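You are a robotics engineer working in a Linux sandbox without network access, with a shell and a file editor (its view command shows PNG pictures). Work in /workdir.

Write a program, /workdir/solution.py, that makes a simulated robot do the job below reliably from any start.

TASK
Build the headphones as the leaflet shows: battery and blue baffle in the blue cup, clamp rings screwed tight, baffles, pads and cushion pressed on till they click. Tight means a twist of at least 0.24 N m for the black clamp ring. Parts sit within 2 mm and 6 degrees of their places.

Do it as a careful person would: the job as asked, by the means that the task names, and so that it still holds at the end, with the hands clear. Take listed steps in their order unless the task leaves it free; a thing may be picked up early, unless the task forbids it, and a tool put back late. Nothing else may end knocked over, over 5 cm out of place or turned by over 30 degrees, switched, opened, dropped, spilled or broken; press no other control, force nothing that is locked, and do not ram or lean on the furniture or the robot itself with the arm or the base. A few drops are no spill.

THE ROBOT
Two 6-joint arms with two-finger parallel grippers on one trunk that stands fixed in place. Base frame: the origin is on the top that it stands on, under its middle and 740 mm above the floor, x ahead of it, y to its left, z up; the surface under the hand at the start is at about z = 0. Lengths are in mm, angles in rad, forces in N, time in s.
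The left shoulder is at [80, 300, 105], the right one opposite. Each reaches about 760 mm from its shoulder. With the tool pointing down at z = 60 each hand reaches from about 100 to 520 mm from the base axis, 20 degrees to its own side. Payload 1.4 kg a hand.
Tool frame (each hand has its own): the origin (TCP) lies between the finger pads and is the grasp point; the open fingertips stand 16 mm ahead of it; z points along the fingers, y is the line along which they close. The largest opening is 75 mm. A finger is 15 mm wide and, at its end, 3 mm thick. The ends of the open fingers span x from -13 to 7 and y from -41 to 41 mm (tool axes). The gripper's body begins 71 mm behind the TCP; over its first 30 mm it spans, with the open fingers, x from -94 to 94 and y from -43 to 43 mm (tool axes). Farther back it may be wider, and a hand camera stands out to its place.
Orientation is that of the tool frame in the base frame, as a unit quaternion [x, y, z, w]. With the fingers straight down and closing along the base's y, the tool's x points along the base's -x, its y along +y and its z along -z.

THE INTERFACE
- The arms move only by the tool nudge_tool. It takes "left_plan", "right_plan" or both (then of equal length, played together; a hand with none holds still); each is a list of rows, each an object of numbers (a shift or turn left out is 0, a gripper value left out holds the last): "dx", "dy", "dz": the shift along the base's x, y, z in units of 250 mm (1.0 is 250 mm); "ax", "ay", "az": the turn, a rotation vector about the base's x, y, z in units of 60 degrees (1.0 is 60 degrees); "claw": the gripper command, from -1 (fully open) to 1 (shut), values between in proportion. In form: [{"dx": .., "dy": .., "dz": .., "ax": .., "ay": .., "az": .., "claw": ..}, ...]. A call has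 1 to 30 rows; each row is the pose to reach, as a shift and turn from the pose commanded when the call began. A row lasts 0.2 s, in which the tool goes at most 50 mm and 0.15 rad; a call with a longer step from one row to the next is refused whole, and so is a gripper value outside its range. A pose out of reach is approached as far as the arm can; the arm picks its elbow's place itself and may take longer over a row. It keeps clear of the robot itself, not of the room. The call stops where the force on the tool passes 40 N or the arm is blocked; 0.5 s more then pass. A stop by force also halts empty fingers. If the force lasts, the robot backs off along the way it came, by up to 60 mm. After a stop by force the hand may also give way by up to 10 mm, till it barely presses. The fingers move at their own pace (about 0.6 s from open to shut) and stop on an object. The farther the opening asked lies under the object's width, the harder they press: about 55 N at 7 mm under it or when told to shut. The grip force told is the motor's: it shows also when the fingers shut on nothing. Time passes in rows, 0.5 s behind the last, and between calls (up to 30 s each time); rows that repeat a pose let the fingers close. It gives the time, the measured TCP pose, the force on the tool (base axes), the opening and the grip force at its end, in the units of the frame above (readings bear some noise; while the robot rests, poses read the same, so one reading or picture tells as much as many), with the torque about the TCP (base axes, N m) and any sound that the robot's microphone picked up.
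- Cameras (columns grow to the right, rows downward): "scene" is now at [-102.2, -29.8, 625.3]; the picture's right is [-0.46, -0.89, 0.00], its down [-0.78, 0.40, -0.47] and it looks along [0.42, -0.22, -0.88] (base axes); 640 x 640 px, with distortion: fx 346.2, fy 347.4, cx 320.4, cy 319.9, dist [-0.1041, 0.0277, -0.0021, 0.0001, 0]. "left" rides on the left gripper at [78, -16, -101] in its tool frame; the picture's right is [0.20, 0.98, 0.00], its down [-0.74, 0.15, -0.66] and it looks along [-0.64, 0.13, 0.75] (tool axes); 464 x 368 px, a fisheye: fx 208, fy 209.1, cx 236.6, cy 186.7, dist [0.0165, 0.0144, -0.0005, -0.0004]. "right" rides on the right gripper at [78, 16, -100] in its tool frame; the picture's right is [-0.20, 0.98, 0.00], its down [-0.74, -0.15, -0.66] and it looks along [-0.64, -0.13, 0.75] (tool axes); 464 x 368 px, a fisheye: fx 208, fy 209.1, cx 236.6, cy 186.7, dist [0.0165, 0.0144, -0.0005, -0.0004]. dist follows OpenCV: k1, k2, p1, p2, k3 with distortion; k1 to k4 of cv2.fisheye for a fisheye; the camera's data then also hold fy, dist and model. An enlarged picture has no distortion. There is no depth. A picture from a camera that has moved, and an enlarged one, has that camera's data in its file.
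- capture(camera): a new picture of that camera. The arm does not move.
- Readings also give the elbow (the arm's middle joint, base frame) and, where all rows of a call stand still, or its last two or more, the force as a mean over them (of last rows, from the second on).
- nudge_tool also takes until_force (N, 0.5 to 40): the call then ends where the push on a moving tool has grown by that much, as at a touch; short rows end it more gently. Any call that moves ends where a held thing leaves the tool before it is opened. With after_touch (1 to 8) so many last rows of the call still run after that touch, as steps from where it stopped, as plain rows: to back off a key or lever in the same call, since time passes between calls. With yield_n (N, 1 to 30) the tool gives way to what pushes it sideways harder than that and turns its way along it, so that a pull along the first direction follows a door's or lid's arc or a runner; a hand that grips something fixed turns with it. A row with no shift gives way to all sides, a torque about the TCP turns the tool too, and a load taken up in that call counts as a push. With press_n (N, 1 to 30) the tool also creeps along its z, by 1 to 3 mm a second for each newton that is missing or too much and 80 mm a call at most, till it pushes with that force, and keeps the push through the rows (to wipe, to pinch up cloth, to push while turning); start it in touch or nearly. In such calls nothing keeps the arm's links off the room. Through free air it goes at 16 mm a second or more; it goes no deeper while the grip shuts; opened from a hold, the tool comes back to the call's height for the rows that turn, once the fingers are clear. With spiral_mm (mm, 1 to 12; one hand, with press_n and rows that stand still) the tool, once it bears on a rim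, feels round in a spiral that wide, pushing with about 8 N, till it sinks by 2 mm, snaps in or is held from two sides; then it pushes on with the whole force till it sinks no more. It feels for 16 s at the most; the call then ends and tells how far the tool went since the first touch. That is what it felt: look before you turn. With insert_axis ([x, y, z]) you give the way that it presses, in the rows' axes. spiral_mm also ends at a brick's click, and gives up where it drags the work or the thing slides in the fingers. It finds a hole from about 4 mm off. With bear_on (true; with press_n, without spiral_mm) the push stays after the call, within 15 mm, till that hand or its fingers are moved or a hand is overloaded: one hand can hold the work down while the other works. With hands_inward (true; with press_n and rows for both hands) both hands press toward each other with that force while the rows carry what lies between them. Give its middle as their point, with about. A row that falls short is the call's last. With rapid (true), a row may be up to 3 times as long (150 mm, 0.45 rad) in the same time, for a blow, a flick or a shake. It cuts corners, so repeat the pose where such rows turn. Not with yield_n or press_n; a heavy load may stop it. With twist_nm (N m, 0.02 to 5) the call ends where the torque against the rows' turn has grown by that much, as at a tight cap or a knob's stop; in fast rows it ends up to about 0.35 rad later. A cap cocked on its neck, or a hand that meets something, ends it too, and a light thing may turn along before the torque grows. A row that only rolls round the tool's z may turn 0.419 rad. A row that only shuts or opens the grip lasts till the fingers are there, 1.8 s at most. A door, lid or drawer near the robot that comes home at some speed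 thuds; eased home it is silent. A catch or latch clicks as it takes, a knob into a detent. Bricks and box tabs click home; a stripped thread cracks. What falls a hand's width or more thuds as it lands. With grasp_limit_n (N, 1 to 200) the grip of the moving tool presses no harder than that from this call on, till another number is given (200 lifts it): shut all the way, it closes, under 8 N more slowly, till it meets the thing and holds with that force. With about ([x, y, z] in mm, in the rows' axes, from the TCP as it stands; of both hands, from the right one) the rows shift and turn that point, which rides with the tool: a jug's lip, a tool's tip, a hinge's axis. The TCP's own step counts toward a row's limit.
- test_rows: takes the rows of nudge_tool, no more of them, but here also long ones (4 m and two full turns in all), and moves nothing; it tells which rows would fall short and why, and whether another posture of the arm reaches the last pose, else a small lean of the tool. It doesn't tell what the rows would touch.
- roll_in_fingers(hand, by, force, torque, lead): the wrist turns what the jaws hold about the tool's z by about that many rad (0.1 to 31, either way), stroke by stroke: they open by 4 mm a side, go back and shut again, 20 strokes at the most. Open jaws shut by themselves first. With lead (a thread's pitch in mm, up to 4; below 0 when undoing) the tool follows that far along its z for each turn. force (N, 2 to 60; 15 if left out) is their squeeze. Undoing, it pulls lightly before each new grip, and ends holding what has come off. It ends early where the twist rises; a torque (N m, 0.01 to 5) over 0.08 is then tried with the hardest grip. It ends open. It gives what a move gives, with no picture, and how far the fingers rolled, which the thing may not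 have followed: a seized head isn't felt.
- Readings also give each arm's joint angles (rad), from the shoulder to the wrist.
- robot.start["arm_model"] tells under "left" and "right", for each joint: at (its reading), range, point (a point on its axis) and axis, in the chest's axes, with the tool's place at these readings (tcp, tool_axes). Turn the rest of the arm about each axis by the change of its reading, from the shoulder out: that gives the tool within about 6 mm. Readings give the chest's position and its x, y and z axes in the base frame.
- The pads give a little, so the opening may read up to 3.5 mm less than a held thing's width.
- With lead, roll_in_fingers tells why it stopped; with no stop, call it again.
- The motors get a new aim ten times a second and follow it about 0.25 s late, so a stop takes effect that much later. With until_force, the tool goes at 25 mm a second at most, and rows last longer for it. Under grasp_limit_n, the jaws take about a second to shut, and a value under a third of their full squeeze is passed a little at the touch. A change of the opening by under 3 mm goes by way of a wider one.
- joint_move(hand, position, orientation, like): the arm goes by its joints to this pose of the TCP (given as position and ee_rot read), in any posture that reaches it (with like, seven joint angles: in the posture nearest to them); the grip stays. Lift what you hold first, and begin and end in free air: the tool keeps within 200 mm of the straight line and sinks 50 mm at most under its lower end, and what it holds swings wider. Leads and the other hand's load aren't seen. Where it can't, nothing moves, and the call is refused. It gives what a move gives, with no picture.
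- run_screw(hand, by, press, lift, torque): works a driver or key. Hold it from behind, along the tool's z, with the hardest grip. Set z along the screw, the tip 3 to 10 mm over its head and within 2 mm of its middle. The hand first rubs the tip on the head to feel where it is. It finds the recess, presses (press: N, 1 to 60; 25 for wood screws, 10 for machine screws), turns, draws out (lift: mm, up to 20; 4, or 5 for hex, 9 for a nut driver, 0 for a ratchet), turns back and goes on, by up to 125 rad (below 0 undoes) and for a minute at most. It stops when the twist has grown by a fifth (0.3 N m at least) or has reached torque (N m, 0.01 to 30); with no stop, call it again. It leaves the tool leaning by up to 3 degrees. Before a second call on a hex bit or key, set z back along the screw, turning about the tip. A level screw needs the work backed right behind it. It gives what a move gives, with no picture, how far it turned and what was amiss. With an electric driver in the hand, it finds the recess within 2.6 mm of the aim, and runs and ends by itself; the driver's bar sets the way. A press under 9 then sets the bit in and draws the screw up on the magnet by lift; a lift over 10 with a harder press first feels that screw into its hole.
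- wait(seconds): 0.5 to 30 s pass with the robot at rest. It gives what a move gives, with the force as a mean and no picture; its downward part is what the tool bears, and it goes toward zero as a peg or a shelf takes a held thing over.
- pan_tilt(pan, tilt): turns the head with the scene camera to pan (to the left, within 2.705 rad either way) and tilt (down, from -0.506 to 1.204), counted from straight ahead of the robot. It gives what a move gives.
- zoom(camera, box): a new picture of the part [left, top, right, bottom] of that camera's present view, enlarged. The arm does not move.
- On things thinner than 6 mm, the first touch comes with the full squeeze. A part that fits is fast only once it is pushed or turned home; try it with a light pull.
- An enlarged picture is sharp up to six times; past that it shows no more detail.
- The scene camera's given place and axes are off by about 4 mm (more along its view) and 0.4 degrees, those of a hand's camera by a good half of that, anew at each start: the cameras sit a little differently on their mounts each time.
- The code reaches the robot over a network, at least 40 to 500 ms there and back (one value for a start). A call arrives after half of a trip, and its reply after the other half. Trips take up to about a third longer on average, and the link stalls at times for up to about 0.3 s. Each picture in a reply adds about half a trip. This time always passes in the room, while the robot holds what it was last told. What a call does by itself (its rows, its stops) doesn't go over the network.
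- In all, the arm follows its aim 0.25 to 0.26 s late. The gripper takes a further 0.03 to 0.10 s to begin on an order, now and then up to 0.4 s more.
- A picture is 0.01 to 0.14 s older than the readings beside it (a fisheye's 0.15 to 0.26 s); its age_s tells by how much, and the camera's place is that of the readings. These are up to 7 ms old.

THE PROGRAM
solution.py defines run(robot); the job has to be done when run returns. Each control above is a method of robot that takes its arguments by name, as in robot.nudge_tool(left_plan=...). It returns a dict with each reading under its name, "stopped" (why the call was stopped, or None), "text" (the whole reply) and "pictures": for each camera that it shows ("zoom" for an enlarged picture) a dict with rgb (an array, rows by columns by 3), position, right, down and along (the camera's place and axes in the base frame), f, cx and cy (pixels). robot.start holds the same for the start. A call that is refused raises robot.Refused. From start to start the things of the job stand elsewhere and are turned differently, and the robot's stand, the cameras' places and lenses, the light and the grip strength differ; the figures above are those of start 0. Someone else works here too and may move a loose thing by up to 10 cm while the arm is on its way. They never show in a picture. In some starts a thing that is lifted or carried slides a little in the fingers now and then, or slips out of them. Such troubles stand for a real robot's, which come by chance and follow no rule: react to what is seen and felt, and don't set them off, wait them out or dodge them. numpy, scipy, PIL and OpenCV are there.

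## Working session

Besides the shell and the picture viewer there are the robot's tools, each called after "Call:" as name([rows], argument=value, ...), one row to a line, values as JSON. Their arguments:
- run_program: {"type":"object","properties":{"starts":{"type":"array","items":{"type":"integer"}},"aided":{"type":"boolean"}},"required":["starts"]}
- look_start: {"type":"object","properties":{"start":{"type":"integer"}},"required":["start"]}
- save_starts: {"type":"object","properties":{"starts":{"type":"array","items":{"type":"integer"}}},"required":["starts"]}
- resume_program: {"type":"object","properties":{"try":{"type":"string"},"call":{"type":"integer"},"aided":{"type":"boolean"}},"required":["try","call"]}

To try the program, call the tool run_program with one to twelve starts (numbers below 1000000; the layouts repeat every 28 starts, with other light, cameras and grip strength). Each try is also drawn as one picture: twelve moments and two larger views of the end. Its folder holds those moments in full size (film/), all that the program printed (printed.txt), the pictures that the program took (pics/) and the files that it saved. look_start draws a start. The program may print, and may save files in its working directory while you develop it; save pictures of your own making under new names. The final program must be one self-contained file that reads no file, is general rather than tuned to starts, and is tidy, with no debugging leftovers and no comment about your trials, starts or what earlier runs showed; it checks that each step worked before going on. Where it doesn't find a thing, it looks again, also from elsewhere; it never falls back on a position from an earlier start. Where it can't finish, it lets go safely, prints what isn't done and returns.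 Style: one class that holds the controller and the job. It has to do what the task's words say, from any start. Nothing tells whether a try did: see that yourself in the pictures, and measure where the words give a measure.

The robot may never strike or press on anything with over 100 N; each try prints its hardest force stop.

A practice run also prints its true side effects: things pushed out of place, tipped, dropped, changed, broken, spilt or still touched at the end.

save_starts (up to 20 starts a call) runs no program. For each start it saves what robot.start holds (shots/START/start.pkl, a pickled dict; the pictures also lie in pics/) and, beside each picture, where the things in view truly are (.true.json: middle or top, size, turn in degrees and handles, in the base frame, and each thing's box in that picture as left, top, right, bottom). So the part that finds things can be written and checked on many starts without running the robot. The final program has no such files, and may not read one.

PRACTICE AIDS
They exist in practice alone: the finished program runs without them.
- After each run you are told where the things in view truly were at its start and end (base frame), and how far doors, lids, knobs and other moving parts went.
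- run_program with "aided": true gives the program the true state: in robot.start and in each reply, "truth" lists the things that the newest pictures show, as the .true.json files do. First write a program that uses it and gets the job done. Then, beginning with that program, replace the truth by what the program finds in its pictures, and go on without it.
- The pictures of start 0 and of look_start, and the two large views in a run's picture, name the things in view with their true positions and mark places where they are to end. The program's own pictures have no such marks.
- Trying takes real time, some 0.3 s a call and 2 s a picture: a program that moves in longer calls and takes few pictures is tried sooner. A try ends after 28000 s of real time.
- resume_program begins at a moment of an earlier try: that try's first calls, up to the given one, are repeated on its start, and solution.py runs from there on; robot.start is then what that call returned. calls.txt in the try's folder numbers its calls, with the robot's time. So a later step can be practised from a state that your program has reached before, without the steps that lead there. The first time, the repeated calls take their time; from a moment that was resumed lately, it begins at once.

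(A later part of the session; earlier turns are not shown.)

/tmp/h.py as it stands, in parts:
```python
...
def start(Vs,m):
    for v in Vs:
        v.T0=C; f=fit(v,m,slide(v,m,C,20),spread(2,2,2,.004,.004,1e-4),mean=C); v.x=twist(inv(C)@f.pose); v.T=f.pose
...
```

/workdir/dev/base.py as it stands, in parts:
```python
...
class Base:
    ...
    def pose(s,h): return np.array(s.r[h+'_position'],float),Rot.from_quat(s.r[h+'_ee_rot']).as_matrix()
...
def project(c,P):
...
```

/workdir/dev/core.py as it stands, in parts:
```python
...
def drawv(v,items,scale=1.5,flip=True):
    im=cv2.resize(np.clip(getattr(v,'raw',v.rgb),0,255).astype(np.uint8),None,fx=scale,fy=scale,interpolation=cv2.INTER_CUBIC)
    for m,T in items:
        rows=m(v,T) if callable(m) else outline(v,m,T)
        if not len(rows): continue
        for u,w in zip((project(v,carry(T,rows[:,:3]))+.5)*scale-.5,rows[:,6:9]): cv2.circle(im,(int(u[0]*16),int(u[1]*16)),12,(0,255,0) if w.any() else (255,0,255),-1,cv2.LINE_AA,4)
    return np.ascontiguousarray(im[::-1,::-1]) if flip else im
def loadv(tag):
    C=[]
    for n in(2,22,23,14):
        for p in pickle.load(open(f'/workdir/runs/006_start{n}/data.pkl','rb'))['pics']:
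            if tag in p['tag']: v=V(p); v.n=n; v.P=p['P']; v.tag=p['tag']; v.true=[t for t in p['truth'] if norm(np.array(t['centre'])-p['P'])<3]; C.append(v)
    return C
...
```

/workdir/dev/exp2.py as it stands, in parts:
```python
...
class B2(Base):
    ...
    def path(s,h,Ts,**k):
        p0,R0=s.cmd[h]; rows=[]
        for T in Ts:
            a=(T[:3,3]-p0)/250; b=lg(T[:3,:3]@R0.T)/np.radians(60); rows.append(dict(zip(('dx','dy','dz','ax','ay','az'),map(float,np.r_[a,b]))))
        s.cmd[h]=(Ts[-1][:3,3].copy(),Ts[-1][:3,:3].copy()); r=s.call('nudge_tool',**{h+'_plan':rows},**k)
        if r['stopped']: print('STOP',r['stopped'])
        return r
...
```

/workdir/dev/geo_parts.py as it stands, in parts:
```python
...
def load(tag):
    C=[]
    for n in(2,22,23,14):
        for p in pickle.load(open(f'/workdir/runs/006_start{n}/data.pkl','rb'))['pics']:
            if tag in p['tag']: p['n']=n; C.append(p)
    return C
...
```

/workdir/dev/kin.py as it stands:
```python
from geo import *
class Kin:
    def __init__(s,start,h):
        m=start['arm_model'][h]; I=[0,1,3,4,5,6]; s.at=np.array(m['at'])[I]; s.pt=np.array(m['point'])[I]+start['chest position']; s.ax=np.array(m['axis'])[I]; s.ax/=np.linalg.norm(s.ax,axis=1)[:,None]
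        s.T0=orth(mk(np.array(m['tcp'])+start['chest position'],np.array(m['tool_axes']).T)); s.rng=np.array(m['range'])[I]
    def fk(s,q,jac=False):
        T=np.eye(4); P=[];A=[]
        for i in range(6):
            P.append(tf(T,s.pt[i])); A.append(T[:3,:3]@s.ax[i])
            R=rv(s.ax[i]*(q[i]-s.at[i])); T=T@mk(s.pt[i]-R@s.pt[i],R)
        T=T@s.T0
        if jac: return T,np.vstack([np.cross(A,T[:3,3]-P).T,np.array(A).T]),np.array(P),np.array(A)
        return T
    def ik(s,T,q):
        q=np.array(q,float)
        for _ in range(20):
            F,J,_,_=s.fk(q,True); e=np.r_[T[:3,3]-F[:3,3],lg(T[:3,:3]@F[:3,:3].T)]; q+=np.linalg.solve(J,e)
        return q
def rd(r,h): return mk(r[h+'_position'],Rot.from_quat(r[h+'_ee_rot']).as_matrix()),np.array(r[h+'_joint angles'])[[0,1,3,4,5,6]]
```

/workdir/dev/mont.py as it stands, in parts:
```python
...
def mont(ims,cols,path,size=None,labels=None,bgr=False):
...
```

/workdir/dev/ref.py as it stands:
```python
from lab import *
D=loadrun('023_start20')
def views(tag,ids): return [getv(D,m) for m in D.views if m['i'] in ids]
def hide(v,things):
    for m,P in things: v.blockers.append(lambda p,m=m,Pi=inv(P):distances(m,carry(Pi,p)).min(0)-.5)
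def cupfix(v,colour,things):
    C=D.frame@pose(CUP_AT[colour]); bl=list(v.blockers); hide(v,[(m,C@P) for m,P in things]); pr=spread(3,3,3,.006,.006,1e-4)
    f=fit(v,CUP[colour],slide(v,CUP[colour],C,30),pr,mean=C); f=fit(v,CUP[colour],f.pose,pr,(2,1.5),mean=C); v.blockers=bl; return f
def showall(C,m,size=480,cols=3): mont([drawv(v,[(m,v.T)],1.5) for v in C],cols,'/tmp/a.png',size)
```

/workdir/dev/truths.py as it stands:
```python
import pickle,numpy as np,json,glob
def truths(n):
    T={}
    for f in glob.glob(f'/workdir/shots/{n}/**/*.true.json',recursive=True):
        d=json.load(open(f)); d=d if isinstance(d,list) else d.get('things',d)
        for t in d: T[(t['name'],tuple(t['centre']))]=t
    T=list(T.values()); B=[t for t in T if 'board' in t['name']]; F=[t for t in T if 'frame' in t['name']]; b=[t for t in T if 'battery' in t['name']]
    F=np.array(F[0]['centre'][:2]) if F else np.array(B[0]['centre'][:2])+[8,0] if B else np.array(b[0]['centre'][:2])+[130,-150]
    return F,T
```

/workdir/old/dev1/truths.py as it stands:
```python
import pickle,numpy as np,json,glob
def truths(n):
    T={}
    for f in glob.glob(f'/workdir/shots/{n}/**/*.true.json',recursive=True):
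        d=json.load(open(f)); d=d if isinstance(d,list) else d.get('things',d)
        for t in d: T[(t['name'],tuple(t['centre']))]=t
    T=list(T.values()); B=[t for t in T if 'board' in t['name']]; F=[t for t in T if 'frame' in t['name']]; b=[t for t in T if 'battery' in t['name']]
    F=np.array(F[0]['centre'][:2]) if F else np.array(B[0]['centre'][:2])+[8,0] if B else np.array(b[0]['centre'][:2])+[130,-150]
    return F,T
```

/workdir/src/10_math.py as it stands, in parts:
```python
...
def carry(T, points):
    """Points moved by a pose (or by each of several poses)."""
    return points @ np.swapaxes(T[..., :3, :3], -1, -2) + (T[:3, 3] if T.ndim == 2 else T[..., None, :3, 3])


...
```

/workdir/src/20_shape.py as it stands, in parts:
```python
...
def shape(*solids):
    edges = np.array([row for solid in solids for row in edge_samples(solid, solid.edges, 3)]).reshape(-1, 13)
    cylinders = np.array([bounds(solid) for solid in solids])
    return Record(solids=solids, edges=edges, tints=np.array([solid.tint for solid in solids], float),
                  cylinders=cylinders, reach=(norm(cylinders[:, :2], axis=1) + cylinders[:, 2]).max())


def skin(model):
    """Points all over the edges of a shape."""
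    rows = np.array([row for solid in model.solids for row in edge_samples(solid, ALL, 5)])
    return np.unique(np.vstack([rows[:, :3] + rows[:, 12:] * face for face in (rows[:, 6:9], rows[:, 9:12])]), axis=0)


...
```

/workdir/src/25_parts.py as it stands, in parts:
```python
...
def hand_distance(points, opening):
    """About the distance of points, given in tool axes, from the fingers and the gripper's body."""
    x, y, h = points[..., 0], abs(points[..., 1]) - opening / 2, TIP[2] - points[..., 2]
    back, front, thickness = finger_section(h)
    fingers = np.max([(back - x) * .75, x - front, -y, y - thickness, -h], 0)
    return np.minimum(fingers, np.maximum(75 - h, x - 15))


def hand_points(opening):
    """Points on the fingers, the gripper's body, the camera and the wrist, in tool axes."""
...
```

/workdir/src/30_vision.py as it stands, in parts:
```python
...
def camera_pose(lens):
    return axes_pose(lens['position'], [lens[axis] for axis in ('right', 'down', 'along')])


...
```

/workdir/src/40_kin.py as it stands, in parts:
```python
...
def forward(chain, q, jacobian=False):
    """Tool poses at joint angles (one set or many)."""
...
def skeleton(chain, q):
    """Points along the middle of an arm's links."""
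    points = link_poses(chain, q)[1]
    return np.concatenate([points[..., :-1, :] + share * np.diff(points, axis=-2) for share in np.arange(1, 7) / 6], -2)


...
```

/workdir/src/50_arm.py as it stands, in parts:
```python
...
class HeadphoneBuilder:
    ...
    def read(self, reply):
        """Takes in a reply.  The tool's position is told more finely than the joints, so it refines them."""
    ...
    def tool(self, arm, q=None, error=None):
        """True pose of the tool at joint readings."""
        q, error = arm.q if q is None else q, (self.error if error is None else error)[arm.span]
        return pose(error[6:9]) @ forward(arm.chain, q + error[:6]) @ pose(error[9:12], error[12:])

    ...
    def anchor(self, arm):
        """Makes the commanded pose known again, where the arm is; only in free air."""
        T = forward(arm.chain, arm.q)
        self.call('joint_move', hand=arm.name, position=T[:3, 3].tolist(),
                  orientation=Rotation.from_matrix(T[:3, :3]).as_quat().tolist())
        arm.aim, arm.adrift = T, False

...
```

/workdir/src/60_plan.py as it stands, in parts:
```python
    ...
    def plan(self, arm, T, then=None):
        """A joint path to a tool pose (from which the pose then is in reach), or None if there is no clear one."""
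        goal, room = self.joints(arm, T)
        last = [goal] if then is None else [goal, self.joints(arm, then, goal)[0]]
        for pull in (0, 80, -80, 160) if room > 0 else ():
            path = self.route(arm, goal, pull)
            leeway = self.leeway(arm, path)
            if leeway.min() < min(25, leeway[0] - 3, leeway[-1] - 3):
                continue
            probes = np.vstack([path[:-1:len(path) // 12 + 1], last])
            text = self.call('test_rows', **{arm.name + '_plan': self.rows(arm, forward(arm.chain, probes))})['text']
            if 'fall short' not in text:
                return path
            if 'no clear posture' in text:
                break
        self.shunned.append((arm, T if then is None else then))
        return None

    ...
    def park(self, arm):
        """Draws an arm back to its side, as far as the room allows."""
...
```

```bash
cd /workdir && python3 -c "
import sys; sys.path.insert(0,'dev')
from truths import *
for n in (0,5,14):
    F,T=truths(n); print(n,F)
    for t in T: print('   ',t['name'],np.array(t['centre'])-[*F,0],t['size'],t.get('yaw'),t.get('tilt'))
"; python3 -c "
import pickle
d=pickle.load(open('/workdir/shots/0/start.pkl','rb')); print(d.keys()); print({k:v for k,v in d['pictures']['scene'].items() if k!='rgb'})"
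```

```text
0 [ 358. -235.]
    pouch battery [-130.  150.   17.] [36.0, 26.0, 9.0] -86.0 0
    radio module [-242. -243.    5.] [36.0, 26.0, 9.0] -71.0 0
    felt disc [  2. 359.  16.] [44.0, 43.0, 8.0] 75.0 0
    gold driver [-180.  307.   13.] [40.0, 40.0, 16.0] -75.0 40
    steel grille [-50. 288.  19.] [45.0, 45.0, 6.0] -90.0 0
    felt disc [ 125. -275.   16.] [44.0, 43.0, 8.0] 173.0 0
    gold driver [-179. -367.   13.] [40.0, 40.0, 16.0] 138.0 43
    steel grille [ -50. -288.   19.] [45.0, 45.0, 6.0] -90.0 0
    blue baffle [-40. 188.  18.] [80.0, 80.0, 11.0] -90.0 0
    black clamp ring [ 84. 309.  20.] [54.0, 53.0, 15.0] -153.0 0
    brown ear pad [ 76. 190.  27.] [95.0, 93.0, 29.0] -90.0 0
    red baffle [-172.  -38.   17.] [80.0, 80.0, 11.0] 89.0 17
    black clamp ring [  43. -339.   20.] [54.0, 53.0, 15.0] 81.0 0
    brown ear pad [  76. -190.   27.] [95.0, 93.0, 29.0] -90.0 0
    headband cushion [ -54. -386.   28.] [96.0, 31.0, 31.0] -147.0 0
    headphone frame [ 0.  0. 28.] [224.0, 232.0, 31.0] -90.0 0
5 [308. 215.]
    radio module [ -51. -230.   17.] [36.0, 26.0, 9.0] 45.0 0
    felt disc [-279.  351.    4.] [44.0, 43.0, 8.0] 98.0 0
    gold driver [-179.   -5.   13.] [40.0, 40.0, 16.0] 119.0 41
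    steel grille [-50. 288.  19.] [45.0, 45.0, 6.0] -90.0 0
    felt disc [ -32. -397.   16.] [44.0, 43.0, 8.0] -21.0 0
    gold driver [  61. -339.   20.] [40.0, 40.0, 16.0] -27.0 0
    steel grille [ -50. -288.   19.] [45.0, 45.0, 6.0] -90.0 0
    blue baffle [-40. 188.  18.] [80.0, 80.0, 11.0] -90.0 0
    black clamp ring [-100.  393.   20.] [54.0, 53.0, 15.0] -124.0 0
    brown ear pad [ 76. 190.  27.] [95.0, 93.0, 29.0] -90.0 0
    red baffle [-319.  -73.    6.] [80.0, 80.0, 11.0] 109.0 0
    black clamp ring [ 190. -374.    8.] [54.0, 53.0, 15.0] -29.0 0
    brown ear pad [  76. -190.   27.] [95.0, 93.0, 29.0] -90.0 0
    headband cushion [ 184. -309.   17.] [96.0, 31.0, 31.0] 149.0 90
    grey work board [-8.  0. 16.] [800.0, 320.0, 32.0] -90.0 0
    headphone frame [ 0.  0. 28.] [224.0, 232.0, 31.0] -90.0 0
14 [358.  65.]
    pouch battery [-130.  150.   17.] [36.0, 26.0, 9.0] -86.0 0
    radio module [-170. -167.   16.] [36.0, 26.0, 9.0] -36.0 36
    gold driver [ 54. 392.  20.] [40.0, 40.0, 16.0] -13.0 0
    steel grille [-50. 288.  19.] [45.0, 45.0, 6.0] -90.0 0
    felt disc [-148. -402.   15.] [44.0, 43.0, 8.0] 13.0 35
    gold driver [-206.   -9.    8.] [40.0, 40.0, 16.0] 76.0 0
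    steel grille [ -50. -288.   19.] [45.0, 45.0, 6.0] -90.0 0
    blue baffle [-263.   96.    6.] [80.0, 80.0, 11.0] -179.0 0
    black clamp ring [ 92. 304.  20.] [54.0, 53.0, 15.0] -21.0 0
    brown ear pad [ 49. 198.  27.] [95.0, 93.0, 29.0] 17.0 0
    red baffle [ -40. -188.   18.] [80.0, 80.0, 11.0] -90.0 0
    black clamp ring [ -38. -352.   20.] [54.0, 53.0, 15.0] 175.0 0
    brown ear pad [ 213. -338.   15.] [95.0, 93.0, 29.0] -39.0 0
    headband cushion [  17. -417.   21.] [96.0, 31.0, 31.0] 124.0 90
    headphone frame [ 0.  0. 28.] [224.0, 232.0, 31.0] -90.0 0
    grey work board [-8.  0. 16.] [800.0, 320.0, 32.0] -90.0 0
dict_keys(['stopped', 'text', 'time_s', 'left_position', 'left_ee_rot', 'left_force', 'left_torque', 'left_grip_width', 'left_finger_force', 'left_joint angles', 'left_elbow', 'right_position', 'right_ee_rot', 'right_force', 'right_torque', 'right_grip_width', 'right_finger_force', 'right_joint angles', 'right_elbow', 'chest position', 'chest axes', 'head pan, tilt', 'pictures', 'arm_model'])
{'position': array([-102.2,  -29.8,  625.3]), 'right': array([-0.4585, -0.8887,  0.    ]), 'down': array([-0.7841,  0.4045, -0.4708]), 'along': array([ 0.4184, -0.2158, -0.8823]), 'f': 346.2, 'cx': 320.4, 'cy': 319.9, 'fy': 347.4, 'dist': array([-1.041e-01,  2.770e-02, -2.100e-03,  1.000e-04,  0.000e+00]), 'model': 'radial', 'age_s': 0.043}
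```

```bash
cd /workdir
cat > src/70_look.py <<'E'
    # ------------------------------------------------------------ looking

    def picture(self, camera, view, point=None, radius=None):
        """A new picture from the camera of a view: all of it, or enlarged on a ball round a point."""
        if point is None:
            lens = self.call('capture', camera=camera)['pictures'][camera]
        else:
            size = np.array(view.lens['rgb'].shape[1::-1])
            half = min(radius * view.lens['f'] / norm(point - view.pose[:3, 3]), size.min() / 2)
            middle = np.clip(project(view, point), half, size - half)
            box = np.r_[middle - half, middle + half].round().astype(int).tolist()
            lens = self.call('zoom', camera=camera, box=box)['pictures']['zoom']
        return Record(lens=lens, pose=camera_pose(lens) if camera == 'scene' else view.pose, blockers=[],
                      rgb=cv2.GaussianBlur(lens['rgb'].astype(np.float32), (0, 0), .7))

    def look(self, arm, point=None, radius=None):
        """A picture from a hand."""
        T, opening = self.tool(arm), arm.opening
        view = self.picture(arm.name, Record(lens=arm.lens, pose=T @ arm.mount), point, radius)
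        view.blockers = [lambda points: hand_distance(carry(inv(T), points), opening) - .6]
        return view

    def face(self, point):
        """Turns the head toward a point and takes a picture."""
        x, y, z = point - self.robot.start['pictures']['scene']['position'] * [1, 0, 1]
        self.call('pan_tilt', pan=float(np.arctan2(y, x + 60)), tilt=float(min(np.arctan2(-z, np.hypot(x, y)), 1.2)))
        return self.picture('scene', None)
E
cat > dev/lab.py <<'E'
from core import *
import time,traceback
NAMES={'battery':'battery','module':'module','felt':'felt','blue baffle':'blue baffle','red baffle':'red baffle','driver':'driver','grille':'grille','clamp':'ring','ear pad':'pad','cushion':'cushion'}
D6=np.array([1,1,1,57.3,57.3,57.3])
def kind_of(t): return next((n for k,n in NAMES.items() if k in t['name']),None)
def true_pose(t):
    n=kind_of(t); return pose(t['centre'])@yaw(np.radians(t['yaw'])+(pi/2 if n=='cushion' else 0))@pose(-KINDS[n].middle)
class Base(HeadphoneBuilder):
    def __init__(s,robot):
        s.start_log(robot); super().__init__(robot)
    def start_log(s,robot):
        s.log=[]; s.views=[]; s.truth=robot.start.get('truth'); s.n=int(os.getcwd().split('start')[-1].split('_')[0]); s.f=open('log.txt','w'); s.tag=''
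    def p(s,*a): print('[%d %.0f]'%(len(s.log),s.readings['time_s']),*a,file=s.f,flush=True)
    def call(s,c,**k):
        r=super().call(c,**k)
        if r.get('truth'): s.truth=r['truth']
        s.log.append(dict(c=c,k=k,r={a:b for a,b in r.items() if a!='pictures'},q=[a.q for a in s.arms],aim=[a.aim for a in s.arms]))
        known=('time_s','left_','right_','chest','head','text','pictures','truth','stopped')
        ex={a:b for a,b in r.items() if not a.startswith(known) and 'joints allow' not in a and 'times; it has' not in a}
        if c!='test_rows' and (ex or r.get('stopped')): s.p('  !',c,r.get('stopped'),ex)
        if c=='test_rows' and 'fall short' in r['text']: s.p('  ! test',r['text'][:160])
        return r
    def picture(s,camera,view,point=None,radius=None):
        v=super().picture(camera,view,point,radius); v.i=len(s.log); v.raw=v.lens['rgb']; s.last_view=v
        arm=[a for a in s.arms if a.name==camera]
        s.views.append(dict(i=v.i,cam=camera,pose=v.pose,lens={k:x for k,x in v.lens.items() if k!='rgb'},tag=s.tag,point=point,qs=[a.q for a in s.arms],error=s.error,truth=s.truth,**(dict(q=arm[0].q,tool=s.tool(arm[0]),mount=arm[0].mount,opening=arm[0].opening,held=arm[0].held) if arm else {})))
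        return v
    def show(s,v,items,tag=''): cv2.imwrite('v%03d_%s.jpg'%(v.i,tag),drawv(v,items,1,v.rgb.shape[0]!=640)[...,::-1],[1,88])
    def save(s): pickle.dump(dict(log=s.log,views=s.views,board=s.board,error=s.error,doubt=s.doubt,chains=[a.chain for a in s.arms]),open('data.pkl','wb'))

def loadrun(name):
    d='/workdir/runs/'+name; D=Record(**pickle.load(open(d+'/data.pkl','rb'))); D.dir=d; D.n=int(name.split('start')[-1].split('_')[0]); return D
def getv(D,m):
    f=sorted(glob.glob(D.dir+'/pics/*.png'),key=lambda f:int(os.path.basename(f).split('_')[0]))[-len(D.views):][[x['i'] for x in D.views].index(m['i'])]; raw=cv2.imread(f)[...,::-1].copy()
    v=Record(**m); v.raw=raw; v.lens=dict(v.lens,rgb=raw); v.rgb=cv2.GaussianBlur(raw.astype(np.float32),(0,0),.7); v.blockers=[]
    if 'tool' in m: v.blockers=[lambda p:hand_distance(carry(inv(m['tool']),p),m['opening'])-.6]
    return v
E
cat > dev/exp20.py <<'E'
from lab import *
from truths import truths
def run(robot):
    b=Base(robot)
    try:
        F,T=truths(b.n%28); b.board=pose([*F,12])
        b.tag='first'; v=b.face(np.array([330,0,0.]))
        b.tag='frame'; b.picture('scene',v,b.board[:3,3],170)
        for a in b.arms: b.anchor(a)
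        for a in b.arms: b.park(a); b.p(a.name,a.q)
        b.tag='whole'; v=b.face(b.board[:3,3]-[70,0,0])
        b.tag='tile'
        for x in(-220,80):
            for y in(-300,0,300): b.picture('scene',v,carry(b.board,np.array([x,y,0.])),230)
        b.call('pan_tilt',pan=2.,tilt=-.4)
    except Exception: b.p(traceback.format_exc())
    finally: b.save()
E
cat > solution.py <<'E'
import sys; sys.path.insert(0,'/workdir/dev')
from exp20 import run
E
mkdir -p old/exp && mv dev/exp[0-9].py dev/exp1[0-3].py dev/ref.py dev/geo*.py dev/base.py dev/kin.py dev/*.pkl old/exp/
cd dev && python3 -c "
from lab import *
from truths import truths
for n in range(28):
    d=pickle.load(open(f'/workdir/shots/{n}/start.pkl','rb')); c=d['pictures']['scene']; F,T=truths(n)
    print(n,F,d['head pan, tilt'],c['position'],(c['position']-c['along']*c['position'][2]/c['along'][2])[:2]-F)
" | head -14
```

```text
0 [ 358. -235.] [-0.476, 1.08] [-102.2  -29.8  625.3] [-163.67   52.26]
1 [308.  65.] [0.202, 1.122] [-99.3  12.5 622.6] [-114.37    7.52]
2 [358.  65.] [0.017, 1.126] [-98.2   1.  622.4] [-159.    -59.03]
3 [ 358. -135.] [-0.187, 1.079] [-96.  -12.1 625.4] [-124.73   60.75]
4 [358.  65.] [0.054, 0.97] [-87.9   3.9 632.8] [-13.53 -37.56]
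5 [308. 215.] [0.473, 1.115] [-104.3   28.5  623. ] [-141.23  -47.6 ]
6 [358.  15.] [-0.028, 1.054] [-93.2  -1.9 627. ] [-95.38 -26.99]
7 [358. -35.] [-0.105, 1.049] [-93.2  -7.  627.4] [-92.45  -9.71]
8 [358. -35.] [-0.077, 1.079] [-95.1  -5.  625.4] [-118.97    4.24]
9 [358. 165.] [0.318, 1.103] [-99.8  19.8 623.8] [-159.    -46.76]
10 [358. 165.] [0.232, 1.068] [-95.8  15.2 626.1] [-118.2   -70.17]
11 [ 358. -235.] [-0.386, 1.087] [-100.2  -24.4  624.9] [-153.83   86.76]
12 [358.  65.] [0.157, 1.105] [-97.5   9.8 623.7] [-146.02   -6.41]
13 [358.  65.] [0.176, 1.009] [-91.4  12.2 630.1] [-59.4   16.64]
```

Call:
run_program(starts=[28,30,33,35,39,42,45,49,50,54], aided=true)

```text
start 28: the program ran to its end; ended at 20 s after 18 calls; force stops 0; side effects: none; picture: runs/024_start28/film.png
truly, at the start (base frame, mm): pouch battery middle [228.0, -85.0, 17.0], turned -86.0 degrees; radio module middle [116.0, -478.0, 5.0], turned -71.0 degrees; felt disc middle [360.0, 124.0, 16.0], turned 75.0 degrees; gold driver middle [178.0, 72.0, 13.0], turned -75.0 degrees; steel grille middle [308.0, 53.0, 19.0], turned -90.0 degrees; felt disc middle [483.0, -510.0, 16.0], turned 173.0 degrees; gold driver middle [179.0, -602.0, 13.0], turned 138.0 degrees; steel grille middle [308.0, -523.0, 19.0], turned -90.0 degrees; blue baffle middle [318.0, -47.0, 18.0], turned -90.0 degrees; black clamp ring middle [442.0, 74.0, 20.0], turned -153.0 degrees; brown ear pad middle [434.0, -45.0, 27.0], turned -90.0 degrees; red baffle middle [186.0, -273.0, 17.0], turned 89.0 degrees; black clamp ring middle [401.0, -574.0, 20.0], turned 81.0 degrees; brown ear pad middle [434.0, -425.0, 27.0], turned -90.0 degrees; headband cushion middle [304.0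, -621.0, 28.0], turned -147.0 degrees; headphone frame middle [358.0, -235.0, 28.0], turned -90.0 degrees
truly, at the end (base frame, mm): pouch battery middle [228.0, -85.0, 17.0], turned -86.0 degrees; radio module middle [116.0, -478.0, 5.0], turned -71.0 degrees; felt disc middle [360.0, 124.0, 16.0], turned 75.0 degrees; gold driver middle [178.0, 72.0, 13.0], turned -75.0 degrees; steel grille middle [308.0, 53.0, 19.0], turned -90.0 degrees; gold driver middle [179.0, -602.0, 13.0], turned 138.0 degrees; steel grille middle [308.0, -523.0, 19.0], turned -90.0 degrees; blue baffle middle [318.0, -47.0, 18.0], turned -90.0 degrees; black clamp ring middle [442.0, 74.0, 20.0], turned -153.0 degrees; brown ear pad middle [434.0, -45.0, 27.0], turned -90.0 degrees; black clamp ring middle [401.0, -574.0, 20.0], turned 81.0 degrees; headband cushion middle [304.0, -621.0, 28.0], turned -147.0 degrees; headphone frame middle [358.0, -235.0, 28.0], turned -90.0 degrees; grey work board middle [350.0, -235.0, 16.0], turned -90.0 degrees

start 30: the program ran to its end; ended at 17 s after 18 calls; force stops 0; side effects: none; picture: runs/024_start30/film.png
truly, at the start (base frame, mm): pouch battery middle [228.0, 215.0, 17.0], turned -86.0 degrees; radio module middle [376.0, -297.0, 17.0], turned 75.0 degrees; felt disc middle [159.0, 228.0, 4.0], turned 141.0 degrees; gold driver middle [321.0, 276.0, 20.0], turned -94.0 degrees; steel grille middle [308.0, 353.0, 19.0], turned -90.0 degrees; felt disc middle [59.0, -142.0, 4.0], turned -51.0 degrees; gold driver middle [454.0, -211.0, 20.0], turned -102.0 degrees; steel grille middle [308.0, -223.0, 19.0], turned -90.0 degrees; blue baffle middle [171.0, 39.0, 14.0], turned -140.0 degrees;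 black clamp ring middle [429.0, 387.0, 20.0], turned -70.0 degrees; brown ear pad middle [424.0, 269.0, 27.0], turned 31.0 degrees; red baffle middle [234.0, -137.0, 18.0], turned -11.0 degrees; black clamp ring middle [537.0, -204.0, 14.0], turned -144.0 degrees; brown ear pad middle [481.0, -348.0, 23.0], turned -147.0 degrees; headband cushion middle [332.0, -354.0, 20.0], turned -128.0 degrees; headphone frame middle [358.0, 65.0, 28.0], turned -90.0 degrees
truly, at the end (base frame, mm): pouch battery middle [228.0, 215.0, 17.0], turned -86.0 degrees; radio module middle [376.0, -297.0, 17.0], turned 75.0 degrees; gold driver middle [321.0, 276.0, 20.0], turned -94.0 degrees; steel grille middle [308.0, 353.0, 19.0], turned -90.0 degrees; gold driver middle [454.0, -211.0, 20.0], turned -102.0 degrees; steel grille middle [308.0, -223.0, 19.0], turned -90.0 degrees; black clamp ring middle [429.0, 387.0, 20.0], turned -70.0 degrees; brown ear pad middle [424.0, 269.0, 27.0], turned 31.0 degrees; red baffle middle [234.0, -137.0, 18.0], turned -11.0 degrees; black clamp ring middle [537.0, -204.0, 14.0], turned -144.0 degrees; brown ear pad middle [481.0, -348.0, 23.0], turned -147.0 degrees; headband cushion middle [332.0, -354.0, 20.0], turned -128.0 degrees

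start 33: the program ran to its end; ended at 15 s after 18 calls; force stops 0; side effects: none; picture: runs/024_start33/film.png
truly, at the start (base frame, mm): radio module middle [257.0, -15.0, 17.0], turned 45.0 degrees; felt disc middle [29.0, 566.0, 4.0], turned 98.0 degrees; gold driver middle [129.0, 210.0, 13.0], turned 119.0 degrees; steel grille middle [258.0, 503.0, 19.0], turned -90.0 degrees; felt disc middle [276.0, -182.0, 16.0], turned -21.0 degrees; gold driver middle [369.0, -124.0, 20.0], turned -27.0 degrees; steel grille middle [258.0, -73.0, 19.0], turned -90.0 degrees; blue baffle middle [268.0, 403.0, 18.0], turned -90.0 degrees; black clamp ring middle [208.0, 608.0, 20.0], turned -124.0 degrees; brown ear pad middle [384.0, 405.0, 27.0], turned -90.0 degrees; red baffle middle [-11.0, 142.0, 6.0], turned 109.0 degrees; black clamp ring middle [498.0, -159.0, 8.0], turned -29.0 degrees; brown ear pad middle [384.0, 25.0, 27.0], turned -90.0 degrees; headband cushion middle [492.0, -94.0, 17.0], turned 149.0 degrees; grey work board middle [300.0, 215.0, 16.0], turned -90.0 degrees; headphone frame middle [308.0, 215.0, 28.0], turned -90.0 degrees
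truly, at the end (base frame, mm): pouch battery middle [178.0, 365.0, 17.0], turned -86.0 degrees; radio module middle [257.0, -15.0, 17.0], turned 45.0 degrees; steel grille middle [258.0, 503.0, 19.0], turned -90.0 degrees; felt disc middle [276.0, -182.0, 16.0], turned -21.0 degrees; gold driver middle [369.0, -124.0, 20.0], turned -27.0 degrees; steel grille middle [258.0, -73.0, 19.0], turned -90.0 degrees; blue baffle middle [268.0, 403.0, 18.0], turned -90.0 degrees; brown ear pad middle [384.0, 405.0, 27.0], turned -90.0 degrees; black clamp ring middle [498.0, -159.0, 8.0], turned -29.0 degrees; brown ear pad middle [384.0, 25.0, 27.0], turned -90.0 degrees; headband cushion middle [492.0, -94.0, 17.0], turned 149.0 degrees; headphone frame middle [308.0, 215.0, 28.0], turned -90.0 degrees; grey work board middle [300.0, 215.0, 16.0], turned -90.0 degrees

start 35: the program ran to its end; ended at 18 s after 18 calls; force stops 0; side effects: none; picture: runs/024_start35/film.png
truly, at the start (base frame, mm): pouch battery middle [228.0, 115.0, 17.0], turned -86.0 degrees; radio module middle [334.0, -421.0, 17.0], turned -72.0 degrees; felt disc middle [123.0, 166.0, 4.0], turned -49.0 degrees; gold driver middle [249.0, 362.0, 20.0], turned 69.0 degrees; steel grille middle [308.0, 253.0, 19.0], turned -90.0 degrees; felt disc middle [188.0, -417.0, 15.0], turned 141.0 degrees; gold driver middle [554.0, -371.0, 8.0], turned 65.0 degrees; steel grille middle [308.0, -323.0, 19.0], turned -90.0 degrees; blue baffle middle [318.0, 153.0, 18.0], turned -90.0 degrees; black clamp ring middle [182.0, 19.0, 17.0], turned 37.0 degrees; brown ear pad middle [486.0, 266.0, 27.0], turned 174.0 degrees; red baffle middle [318.0, -223.0, 18.0], turned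 -90.0 degrees; black clamp ring middle [179.0, -202.0, 16.0], turned 146.0 degrees; brown ear pad middle [434.0, -225.0, 27.0], turned -90.0 degrees; headband cushion middle [450.0, -430.0, 28.0], turned 57.0 degrees; headphone frame middle [358.0, -35.0, 28.0], turned -90.0 degrees
truly, at the end (base frame, mm): pouch battery middle [228.0, 115.0, 17.0], turned -86.0 degrees; radio module middle [334.0, -421.0, 17.0], turned -72.0 degrees; gold driver middle [249.0, 362.0, 20.0], turned 69.0 degrees; steel grille middle [308.0, 253.0, 19.0], turned -90.0 degrees; felt disc middle [188.0, -417.0, 15.0], turned 141.0 degrees; gold driver middle [554.0, -371.0, 8.0], turned 65.0 degrees; steel grille middle [308.0, -323.0, 19.0], turned -90.0 degrees; blue baffle middle [318.0, 153.0, 18.0], turned -90.0 degrees; brown ear pad middle [486.0, 266.0, 27.0], turned 174.0 degrees; red baffle middle [318.0, -223.0, 18.0], turned -90.0 degrees; headband cushion middle [450.0, -430.0, 28.0], turned 57.0 degrees

start 39: the program ran to its end; ended at 17 s after 18 calls; force stops 0; side effects: none; picture: runs/024_start39/film.png
truly, at the start (base frame, mm): pouch battery middle [228.0, -85.0, 17.0], turned -86.0 degrees; radio module middle [422.0, -529.0, 17.0], turned -116.0 degrees; felt disc middle [181.0, -322.0, 12.0], turned -71.0 degrees; gold driver middle [132.0, -171.0, 8.0], turned -10.0 degrees; steel grille middle [308.0, 53.0, 19.0], turned -90.0 degrees; felt disc middle [232.0, -461.0, 16.0], turned -90.0 degrees; gold driver middle [228.0, -607.0, 20.0], turned 5.0 degrees; steel grille middle [308.0, -523.0, 19.0], turned -90.0 degrees; blue baffle middle [264.0, 160.0, 18.0], turned -9.0 degrees; black clamp ring middle [182.0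, 48.0, 17.0], turned -93.0 degrees; brown ear pad middle [457.0, -31.0, 27.0], turned 5.0 degrees; red baffle middle [345.0, -429.0, 18.0], turned -154.0 degrees; black clamp ring middle [149.0, -532.0, 8.0], turned 41.0 degrees; brown ear pad middle [365.0, -648.0, 24.0], turned -1.0 degrees; headband cushion middle [540.0, -599.0, 17.0], turned 9.0 degrees; headphone frame middle [358.0, -235.0, 28.0], turned -90.0 degrees
truly, at the end (base frame, mm): pouch battery middle [228.0, -85.0, 17.0], turned -86.0 degrees; radio module middle [422.0, -529.0, 17.0], turned -116.0 degrees; steel grille middle [308.0, 53.0, 19.0], turned -90.0 degrees; felt disc middle [232.0, -461.0, 16.0], turned -90.0 degrees; gold driver middle [228.0, -607.0, 20.0], turned 5.0 degrees; steel grille middle [308.0, -523.0, 19.0], turned -90.0 degrees; blue baffle middle [264.0, 160.0, 18.0], turned -9.0 degrees; black clamp ring middle [182.0, 48.0, 17.0], turned -93.0 degrees; brown ear pad middle [457.0, -31.0, 27.0], turned 5.0 degrees; red baffle middle [345.0, -429.0, 18.0], turned -154.0 degrees; black clamp ring middle [149.0, -532.0, 8.0], turned 41.0 degrees; brown ear pad middle [365.0, -648.0, 24.0], turned -1.0 degrees; headphone frame middle [358.0, -235.0, 28.0], turned -90.0 degrees; grey work board middle [350.0, -235.0, 16.0], turned -90.0 degrees

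start 42: the program ran to its end; ended at 22 s after 18 calls; force stops 0; side effects: none; picture: runs/024_start42/film.png
truly, at the start (base frame, mm): pouch battery middle [228.0, 215.0, 17.0], turned -86.0 degrees; radio module middle [188.0, -102.0, 16.0], turned -36.0 degrees; gold driver middle [412.0, 457.0, 20.0], turned -13.0 degrees; steel grille middle [308.0, 353.0, 19.0], turned -90.0 degrees; felt disc middle [210.0, -337.0, 15.0], turned 13.0 degrees; gold driver middle [152.0, 56.0, 8.0], turned 76.0 degrees; steel grille middle [308.0, -223.0, 19.0], turned -90.0 degrees; blue baffle middle [95.0, 161.0, 6.0], turned -179.0 degrees; black clamp ring middle [450.0, 369.0, 20.0], turned -21.0 degrees; brown ear pad middle [407.0, 263.0, 27.0], turned 17.0 degrees; red baffle middle [318.0, -123.0, 18.0], turned -90.0 degrees; black clamp ring middle [320.0, -287.0, 20.0], turned 175.0 degrees; brown ear pad middle [571.0, -273.0, 15.0], turned -39.0 degrees; headband cushion middle [375.0, -352.0, 21.0], turned 124.0 degrees; headphone frame middle [358.0, 65.0, 28.0], turned -90.0 degrees; grey work board middle [350.0, 65.0, 16.0], turned -90.0 degrees
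truly, at the end (base frame, mm): pouch battery middle [228.0, 215.0, 17.0], turned -86.0 degrees; gold driver middle [412.0, 457.0, 20.0], turned -13.0 degrees; steel grille middle [308.0, 353.0, 19.0], turned -90.0 degrees; felt disc middle [210.0, -337.0, 15.0], turned 13.0 degrees; steel grille middle [308.0, -223.0, 19.0], turned -90.0 degrees; black clamp ring middle [450.0, 369.0, 20.0], turned -21.0 degrees; brown ear pad middle [407.0, 263.0, 27.0], turned 17.0 degrees; red baffle middle [318.0, -123.0, 18.0], turned -90.0 degrees; black clamp ring middle [320.0, -287.0, 20.0], turned 175.0 degrees; brown ear pad middle [571.0, -273.0, 15.0], turned -39.0 degrees; headband cushion middle [375.0, -352.0, 21.0], turned 124.0 degrees

start 45: the program ran to its end; ended at 16 s after 18 calls; force stops 0; side effects: none; picture: runs/024_start45/film.png
truly, at the start (base frame, mm): pouch battery middle [178.0, -135.0, 17.0], turned -86.0 degrees; felt disc middle [420.0, 15.0, 16.0], turned -25.0 degrees; gold driver middle [369.0, 84.0, 20.0], turned -179.0 degrees; steel grille middle [258.0, 3.0, 19.0], turned -90.0 degrees; felt disc middle [146.0, -662.0, 16.0], turned -123.0 degrees; gold driver middle [108.0, -459.0, 8.0], turned 2.0 degrees; steel grille middle [258.0, -573.0, 19.0], turned -90.0 degrees; blue baffle middle [271.0, -83.0, 18.0], turned 71.0 degrees; black clamp ring middle [239.0, 102.0, 20.0], turned 46.0 degrees; brown ear pad middle [387.0, -78.0, 27.0], turned 92.0 degrees; red baffle middle [48.0, -566.0, 6.0], turned 15.0 degrees; black clamp ring middle [356.0, -449.0, 20.0], turned 19.0 degrees; brown ear pad middle [282.0, -698.0, 24.0], turned -57.0 degrees; headband cushion middle [480.0, -553.0, 20.0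], turned 13.0 degrees; grey work board middle [300.0, -285.0, 16.0], turned -90.0 degrees; headphone frame middle [308.0, -285.0, 28.0], turned -90.0 degrees
truly, at the end (base frame, mm): pouch battery middle [178.0, -135.0, 17.0], turned -86.0 degrees; radio module middle [122.0, -398.0, 11.0], turned -128.0 degrees; felt disc middle [420.0, 15.0, 16.0], turned -25.0 degrees; gold driver middle [369.0, 84.0, 20.0], turned -179.0 degrees; steel grille middle [258.0, 3.0, 19.0], turned -90.0 degrees; felt disc middle [146.0, -662.0, 16.0], turned -123.0 degrees; gold driver middle [108.0, -459.0, 8.0], turned 2.0 degrees; steel grille middle [258.0, -573.0, 19.0], turned -90.0 degrees; blue baffle middle [271.0, -83.0, 18.0], turned 71.0 degrees; black clamp ring middle [239.0, 102.0, 20.0], turned 46.0 degrees; brown ear pad middle [387.0, -78.0, 27.0], turned 92.0 degrees; red baffle middle [48.0, -566.0, 6.0], turned 15.0 degrees; brown ear pad middle [282.0, -698.0, 24.0], turned -57.0 degrees; headphone frame middle [308.0, -285.0, 28.0], turned -90.0 degrees; grey work board middle [300.0, -285.0, 16.0], turned -90.0 degrees

start 49: the program ran to its end; ended at 16 s after 18 calls; force stops 0; side effects: none; picture: runs/024_start49/film.png
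truly, at the start (base frame, mm): pouch battery middle [228.0, 15.0, 17.0], turned -86.0 degrees; radio module middle [136.0, -364.0, 5.0], turned -129.0 degrees; felt disc middle [200.0, -49.0, 16.0], turned -65.0 degrees; gold driver middle [174.0, 66.0, 10.0], turned 75.0 degrees; steel grille middle [308.0, 153.0, 19.0], turned -90.0 degrees; felt disc middle [243.0, -485.0, 16.0], turned 119.0 degrees; gold driver middle [173.0, -518.0, 10.0], turned -67.0 degrees; steel grille middle [308.0, -423.0, 19.0], turned -90.0 degrees; blue baffle middle [90.0, -165.0, 6.0], turned 91.0 degrees; black clamp ring middle [199.0, 240.0, 20.0], turned -78.0 degrees; brown ear pad middle [408.0, 210.0, 27.0], turned 157.0 degrees; red baffle middle [318.0, -323.0, 18.0], turned -90.0 degrees; black clamp ring middle [560.0, -454.0, 8.0], turned -169.0 degrees; brown ear pad middle [438.0, -385.0, 27.0], turned 145.0 degrees; headband cushion middle [329.0, -554.0, 20.0], turned 96.0 degrees; headphone frame middle [358.0, -135.0, 28.0], turned -90.0 degrees
truly, at the end (base frame, mm): pouch battery middle [228.0, 15.0, 17.0], turned -86.0 degrees; radio module middle [136.0, -364.0, 5.0], turned -129.0 degrees; gold driver middle [174.0, 66.0, 10.0], turned 75.0 degrees; steel grille middle [308.0, 153.0, 19.0], turned -90.0 degrees; felt disc middle [243.0, -485.0, 16.0], turned 119.0 degrees; gold driver middle [173.0, -518.0, 10.0], turned -67.0 degrees; steel grille middle [308.0, -423.0, 19.0], turned -90.0 degrees; black clamp ring middle [199.0, 240.0, 20.0], turned -78.0 degrees; brown ear pad middle [408.0, 210.0, 27.0], turned 157.0 degrees; headband cushion middle [329.0, -554.0, 20.0], turned 96.0 degrees

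start 50: the program ran to its end; ended at 20 s after 18 calls; force stops 0; side effects: none; picture: runs/024_start50/film.png
truly, at the start (base frame, mm): pouch battery middle [228.0, 215.0, 17.0], turned -86.0 degrees; radio module middle [177.0, 201.0, 11.0], turned -80.0 degrees; felt disc middle [389.0, 431.0, 16.0], turned 74.0 degrees; steel grille middle [308.0, 353.0, 19.0], turned -90.0 degrees; felt disc middle [94.0, -51.0, 4.0], turned 176.0 degrees; gold driver middle [327.0, -141.0, 20.0], turned -38.0 degrees; steel grille middle [308.0, -223.0, 19.0], turned -90.0 degrees; blue baffle middle [156.0, 73.0, 12.0], turned 3.0 degrees; black clamp ring middle [292.0, 275.0, 20.0], turned -161.0 degrees; brown ear pad middle [414.0, 261.0, 27.0], turned -122.0 degrees; red baffle middle [255.0, -323.0, 18.0], turned -170.0 degrees; black clamp ring middle [486.0, -315.0, 20.0], turned 159.0 degrees; brown ear pad middle [451.0, -124.0, 27.0], turned 73.0 degrees; headband cushion middle [368.0, -326.0, 28.0], turned -40.0 degrees; headphone frame middle [358.0, 65.0, 28.0], turned -90.0 degrees; grey work board middle [350.0, 65.0, 16.0], turned -90.0 degrees
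truly, at the end (base frame, mm): pouch battery middle [228.0, 215.0, 17.0], turned -86.0 degrees; felt disc middle [389.0, 431.0, 16.0], turned 74.0 degrees; gold driver middle [176.0, 382.0, 11.0], turned 135.0 degrees; steel grille middle [308.0, 353.0, 19.0], turned -90.0 degrees; gold driver middle [327.0, -141.0, 20.0], turned -38.0 degrees; steel grille middle [308.0, -223.0, 19.0], turned -90.0 degrees; black clamp ring middle [292.0, 275.0, 20.0], turned -161.0 degrees; brown ear pad middle [401.0, 315.0, 27.0], turned -122.0 degrees; red baffle middle [255.0, -323.0, 18.0], turned -170.0 degrees; black clamp ring middle [486.0, -315.0, 20.0], turned 159.0 degrees; brown ear pad middle [451.0, -124.0, 27.0], turned 73.0 degrees; headband cushion middle [368.0, -326.0, 28.0], turned -40.0 degrees

start 54: the program ran to its end; ended at 15 s after 18 calls; force stops 0; side effects: none; picture: runs/024_start54/film.png
truly, at the start (base frame, mm): pouch battery middle [228.0, 315.0, 17.0], turned -86.0 degrees; radio module middle [234.0, -56.0, 17.0], turned -123.0 degrees; felt disc middle [284.0, 538.0, 16.0], turned 35.0 degrees; gold driver middle [136.0, 442.0, 8.0], turned 49.0 degrees; steel grille middle [308.0, 453.0, 19.0], turned -90.0 degrees; felt disc middle [61.0, -116.0, 4.0], turned -57.0 degrees; gold driver middle [354.0, -228.0, 20.0], turned -65.0 degrees; steel grille middle [308.0, -123.0, 19.0], turned -90.0 degrees; blue baffle middle [308.0, 333.0, 18.0], turned 90.0 degrees; black clamp ring middle [180.0, 542.0, 16.0], turned -36.0 degrees; brown ear pad middle [435.0, 461.0, 27.0], turned 99.0 degrees; red baffle middle [242.0, -227.0, 18.0], turned -138.0 degrees; black clamp ring middle [165.0, -49.0, 14.0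], turned 169.0 degrees; brown ear pad middle [137.0, 47.0, 15.0], turned -7.0 degrees; headband cushion middle [514.0, -245.0, 17.0], turned -128.0 degrees; headphone frame middle [358.0, 165.0, 28.0], turned -90.0 degrees
truly, at the end (base frame, mm): pouch battery middle [228.0, 315.0, 17.0], turned -86.0 degrees; radio module middle [234.0, -56.0, 17.0], turned -123.0 degrees; felt disc middle [284.0, 538.0, 16.0], turned 35.0 degrees; steel grille middle [308.0, 453.0, 19.0], turned -90.0 degrees; gold driver middle [354.0, -228.0, 20.0], turned -65.0 degrees; steel grille middle [308.0, -123.0, 19.0], turned -90.0 degrees; blue baffle middle [308.0, 333.0, 18.0], turned 90.0 degrees; brown ear pad middle [435.0, 461.0, 27.0], turned 99.0 degrees; red baffle middle [242.0, -227.0, 18.0], turned -138.0 degrees; headband cushion middle [514.0, -245.0, 17.0], turned -128.0 degrees
```

```bash
cd /workdir/dev && cat > /tmp/o.py <<'E'
import sys; sys.path.insert(0,'/workdir/dev')
from lab import *
ims=[]
for n in (28,33,45,42):
    D=loadrun(f'024_start{n}'); print(open(D.dir+'/log.txt').read())
    m=[m for m in D.views if m['tag']=='whole'][0]; v=getv(D,m); im=v.raw.copy()
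    def pts(P,c,r=1):
        for u in project(v,P): cv2.circle(im,(int(u[0]),int(u[1])),r,c,-1)
    pts(carry(D.board@LEAFLET_AT,skin(LEAFLET)[::5]),(255,0,0))
    for y in(-600,645): pts(carry(D.board,np.array([[x,y,-12] for x in range(-300,500,15)],float)),(0,0,255))
    for ch,q in zip(D.chains,m['qs']): pts(skeleton(ch,q),(255,0,255),2); pts(carry(forward(ch,q),hand_points(75)[-40:]),(0,255,0),2)
    ims.append(im)
mont(ims,2,'/tmp/a.png')
E
python3 /tmp/o.py
```

```text
[2 2]   ! capture None {'taken': ''}
[7 6] left [-0.    0.    1.82  1.33  1.57 -0.  ]
[9 13] right [-1.57  0.    1.82  1.32  1.58 -0.  ]
[11 14]   ! capture None {'taken': ''}

[2 1]   ! capture None {'taken': ''}
[7 9] left [-1.57  0.    1.82  1.32  1.57 -0.  ]
[9 11] right [-0.    0.02  1.8   1.32  1.57 -0.  ]
[11 12]   ! capture None {'taken': ''}

[2 2]   ! capture None {'taken': ''}
[7 5] left [0.   0.01 1.81 1.32 1.57 0.01]
[9 11] right [-1.57  0.01  1.81  1.32  1.57  0.01]
[11 12]   ! capture None {'taken': ''}

[2 1]   ! capture None {'taken': ''}
[7 11] left [-1.57  0.01  1.82  1.31  1.58  0.  ]
[9 14] right [-0.47  0.01  1.82  1.32  1.58 -0.  ]
[11 16]   ! capture None {'taken': ''}
```

View /tmp/a.png

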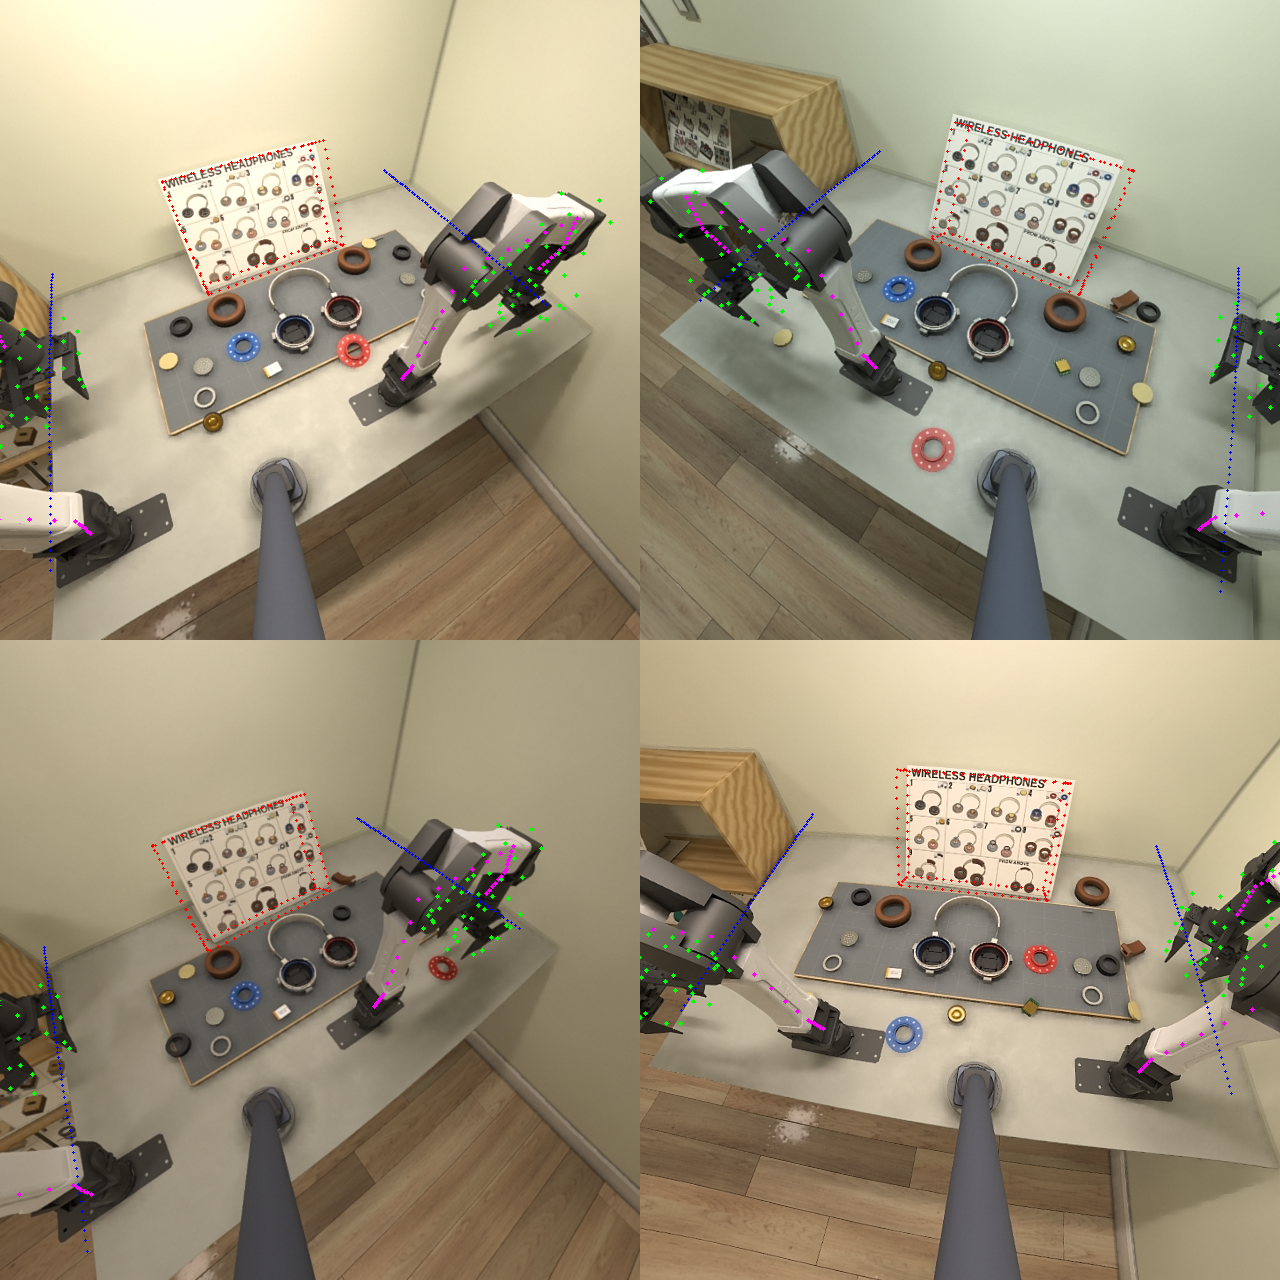

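```bash
cd /workdir/dev && cat > /tmp/o.py <<'E'
import sys; sys.path.insert(0,'/workdir/dev')
from lab import *
ims=[]
for n,ks in ((30,(0,3)),(45,(0,3)),(54,(0,3))):
    D=loadrun(f'024_start{n}')
    ms=[m for m in D.views if m['tag']=='tile']
    for k in ks: ims.append(getv(D,ms[k]).raw)
    print(ms[0]['lens']['f'],ims[-1].shape)
mont(ims,3,'/tmp/a.png',size=480)
E
python3 /tmp/o.py
```

```text
886.3 (640, 640, 3)
1100.2 (640, 640, 3)
862.6 (640, 640, 3)
```

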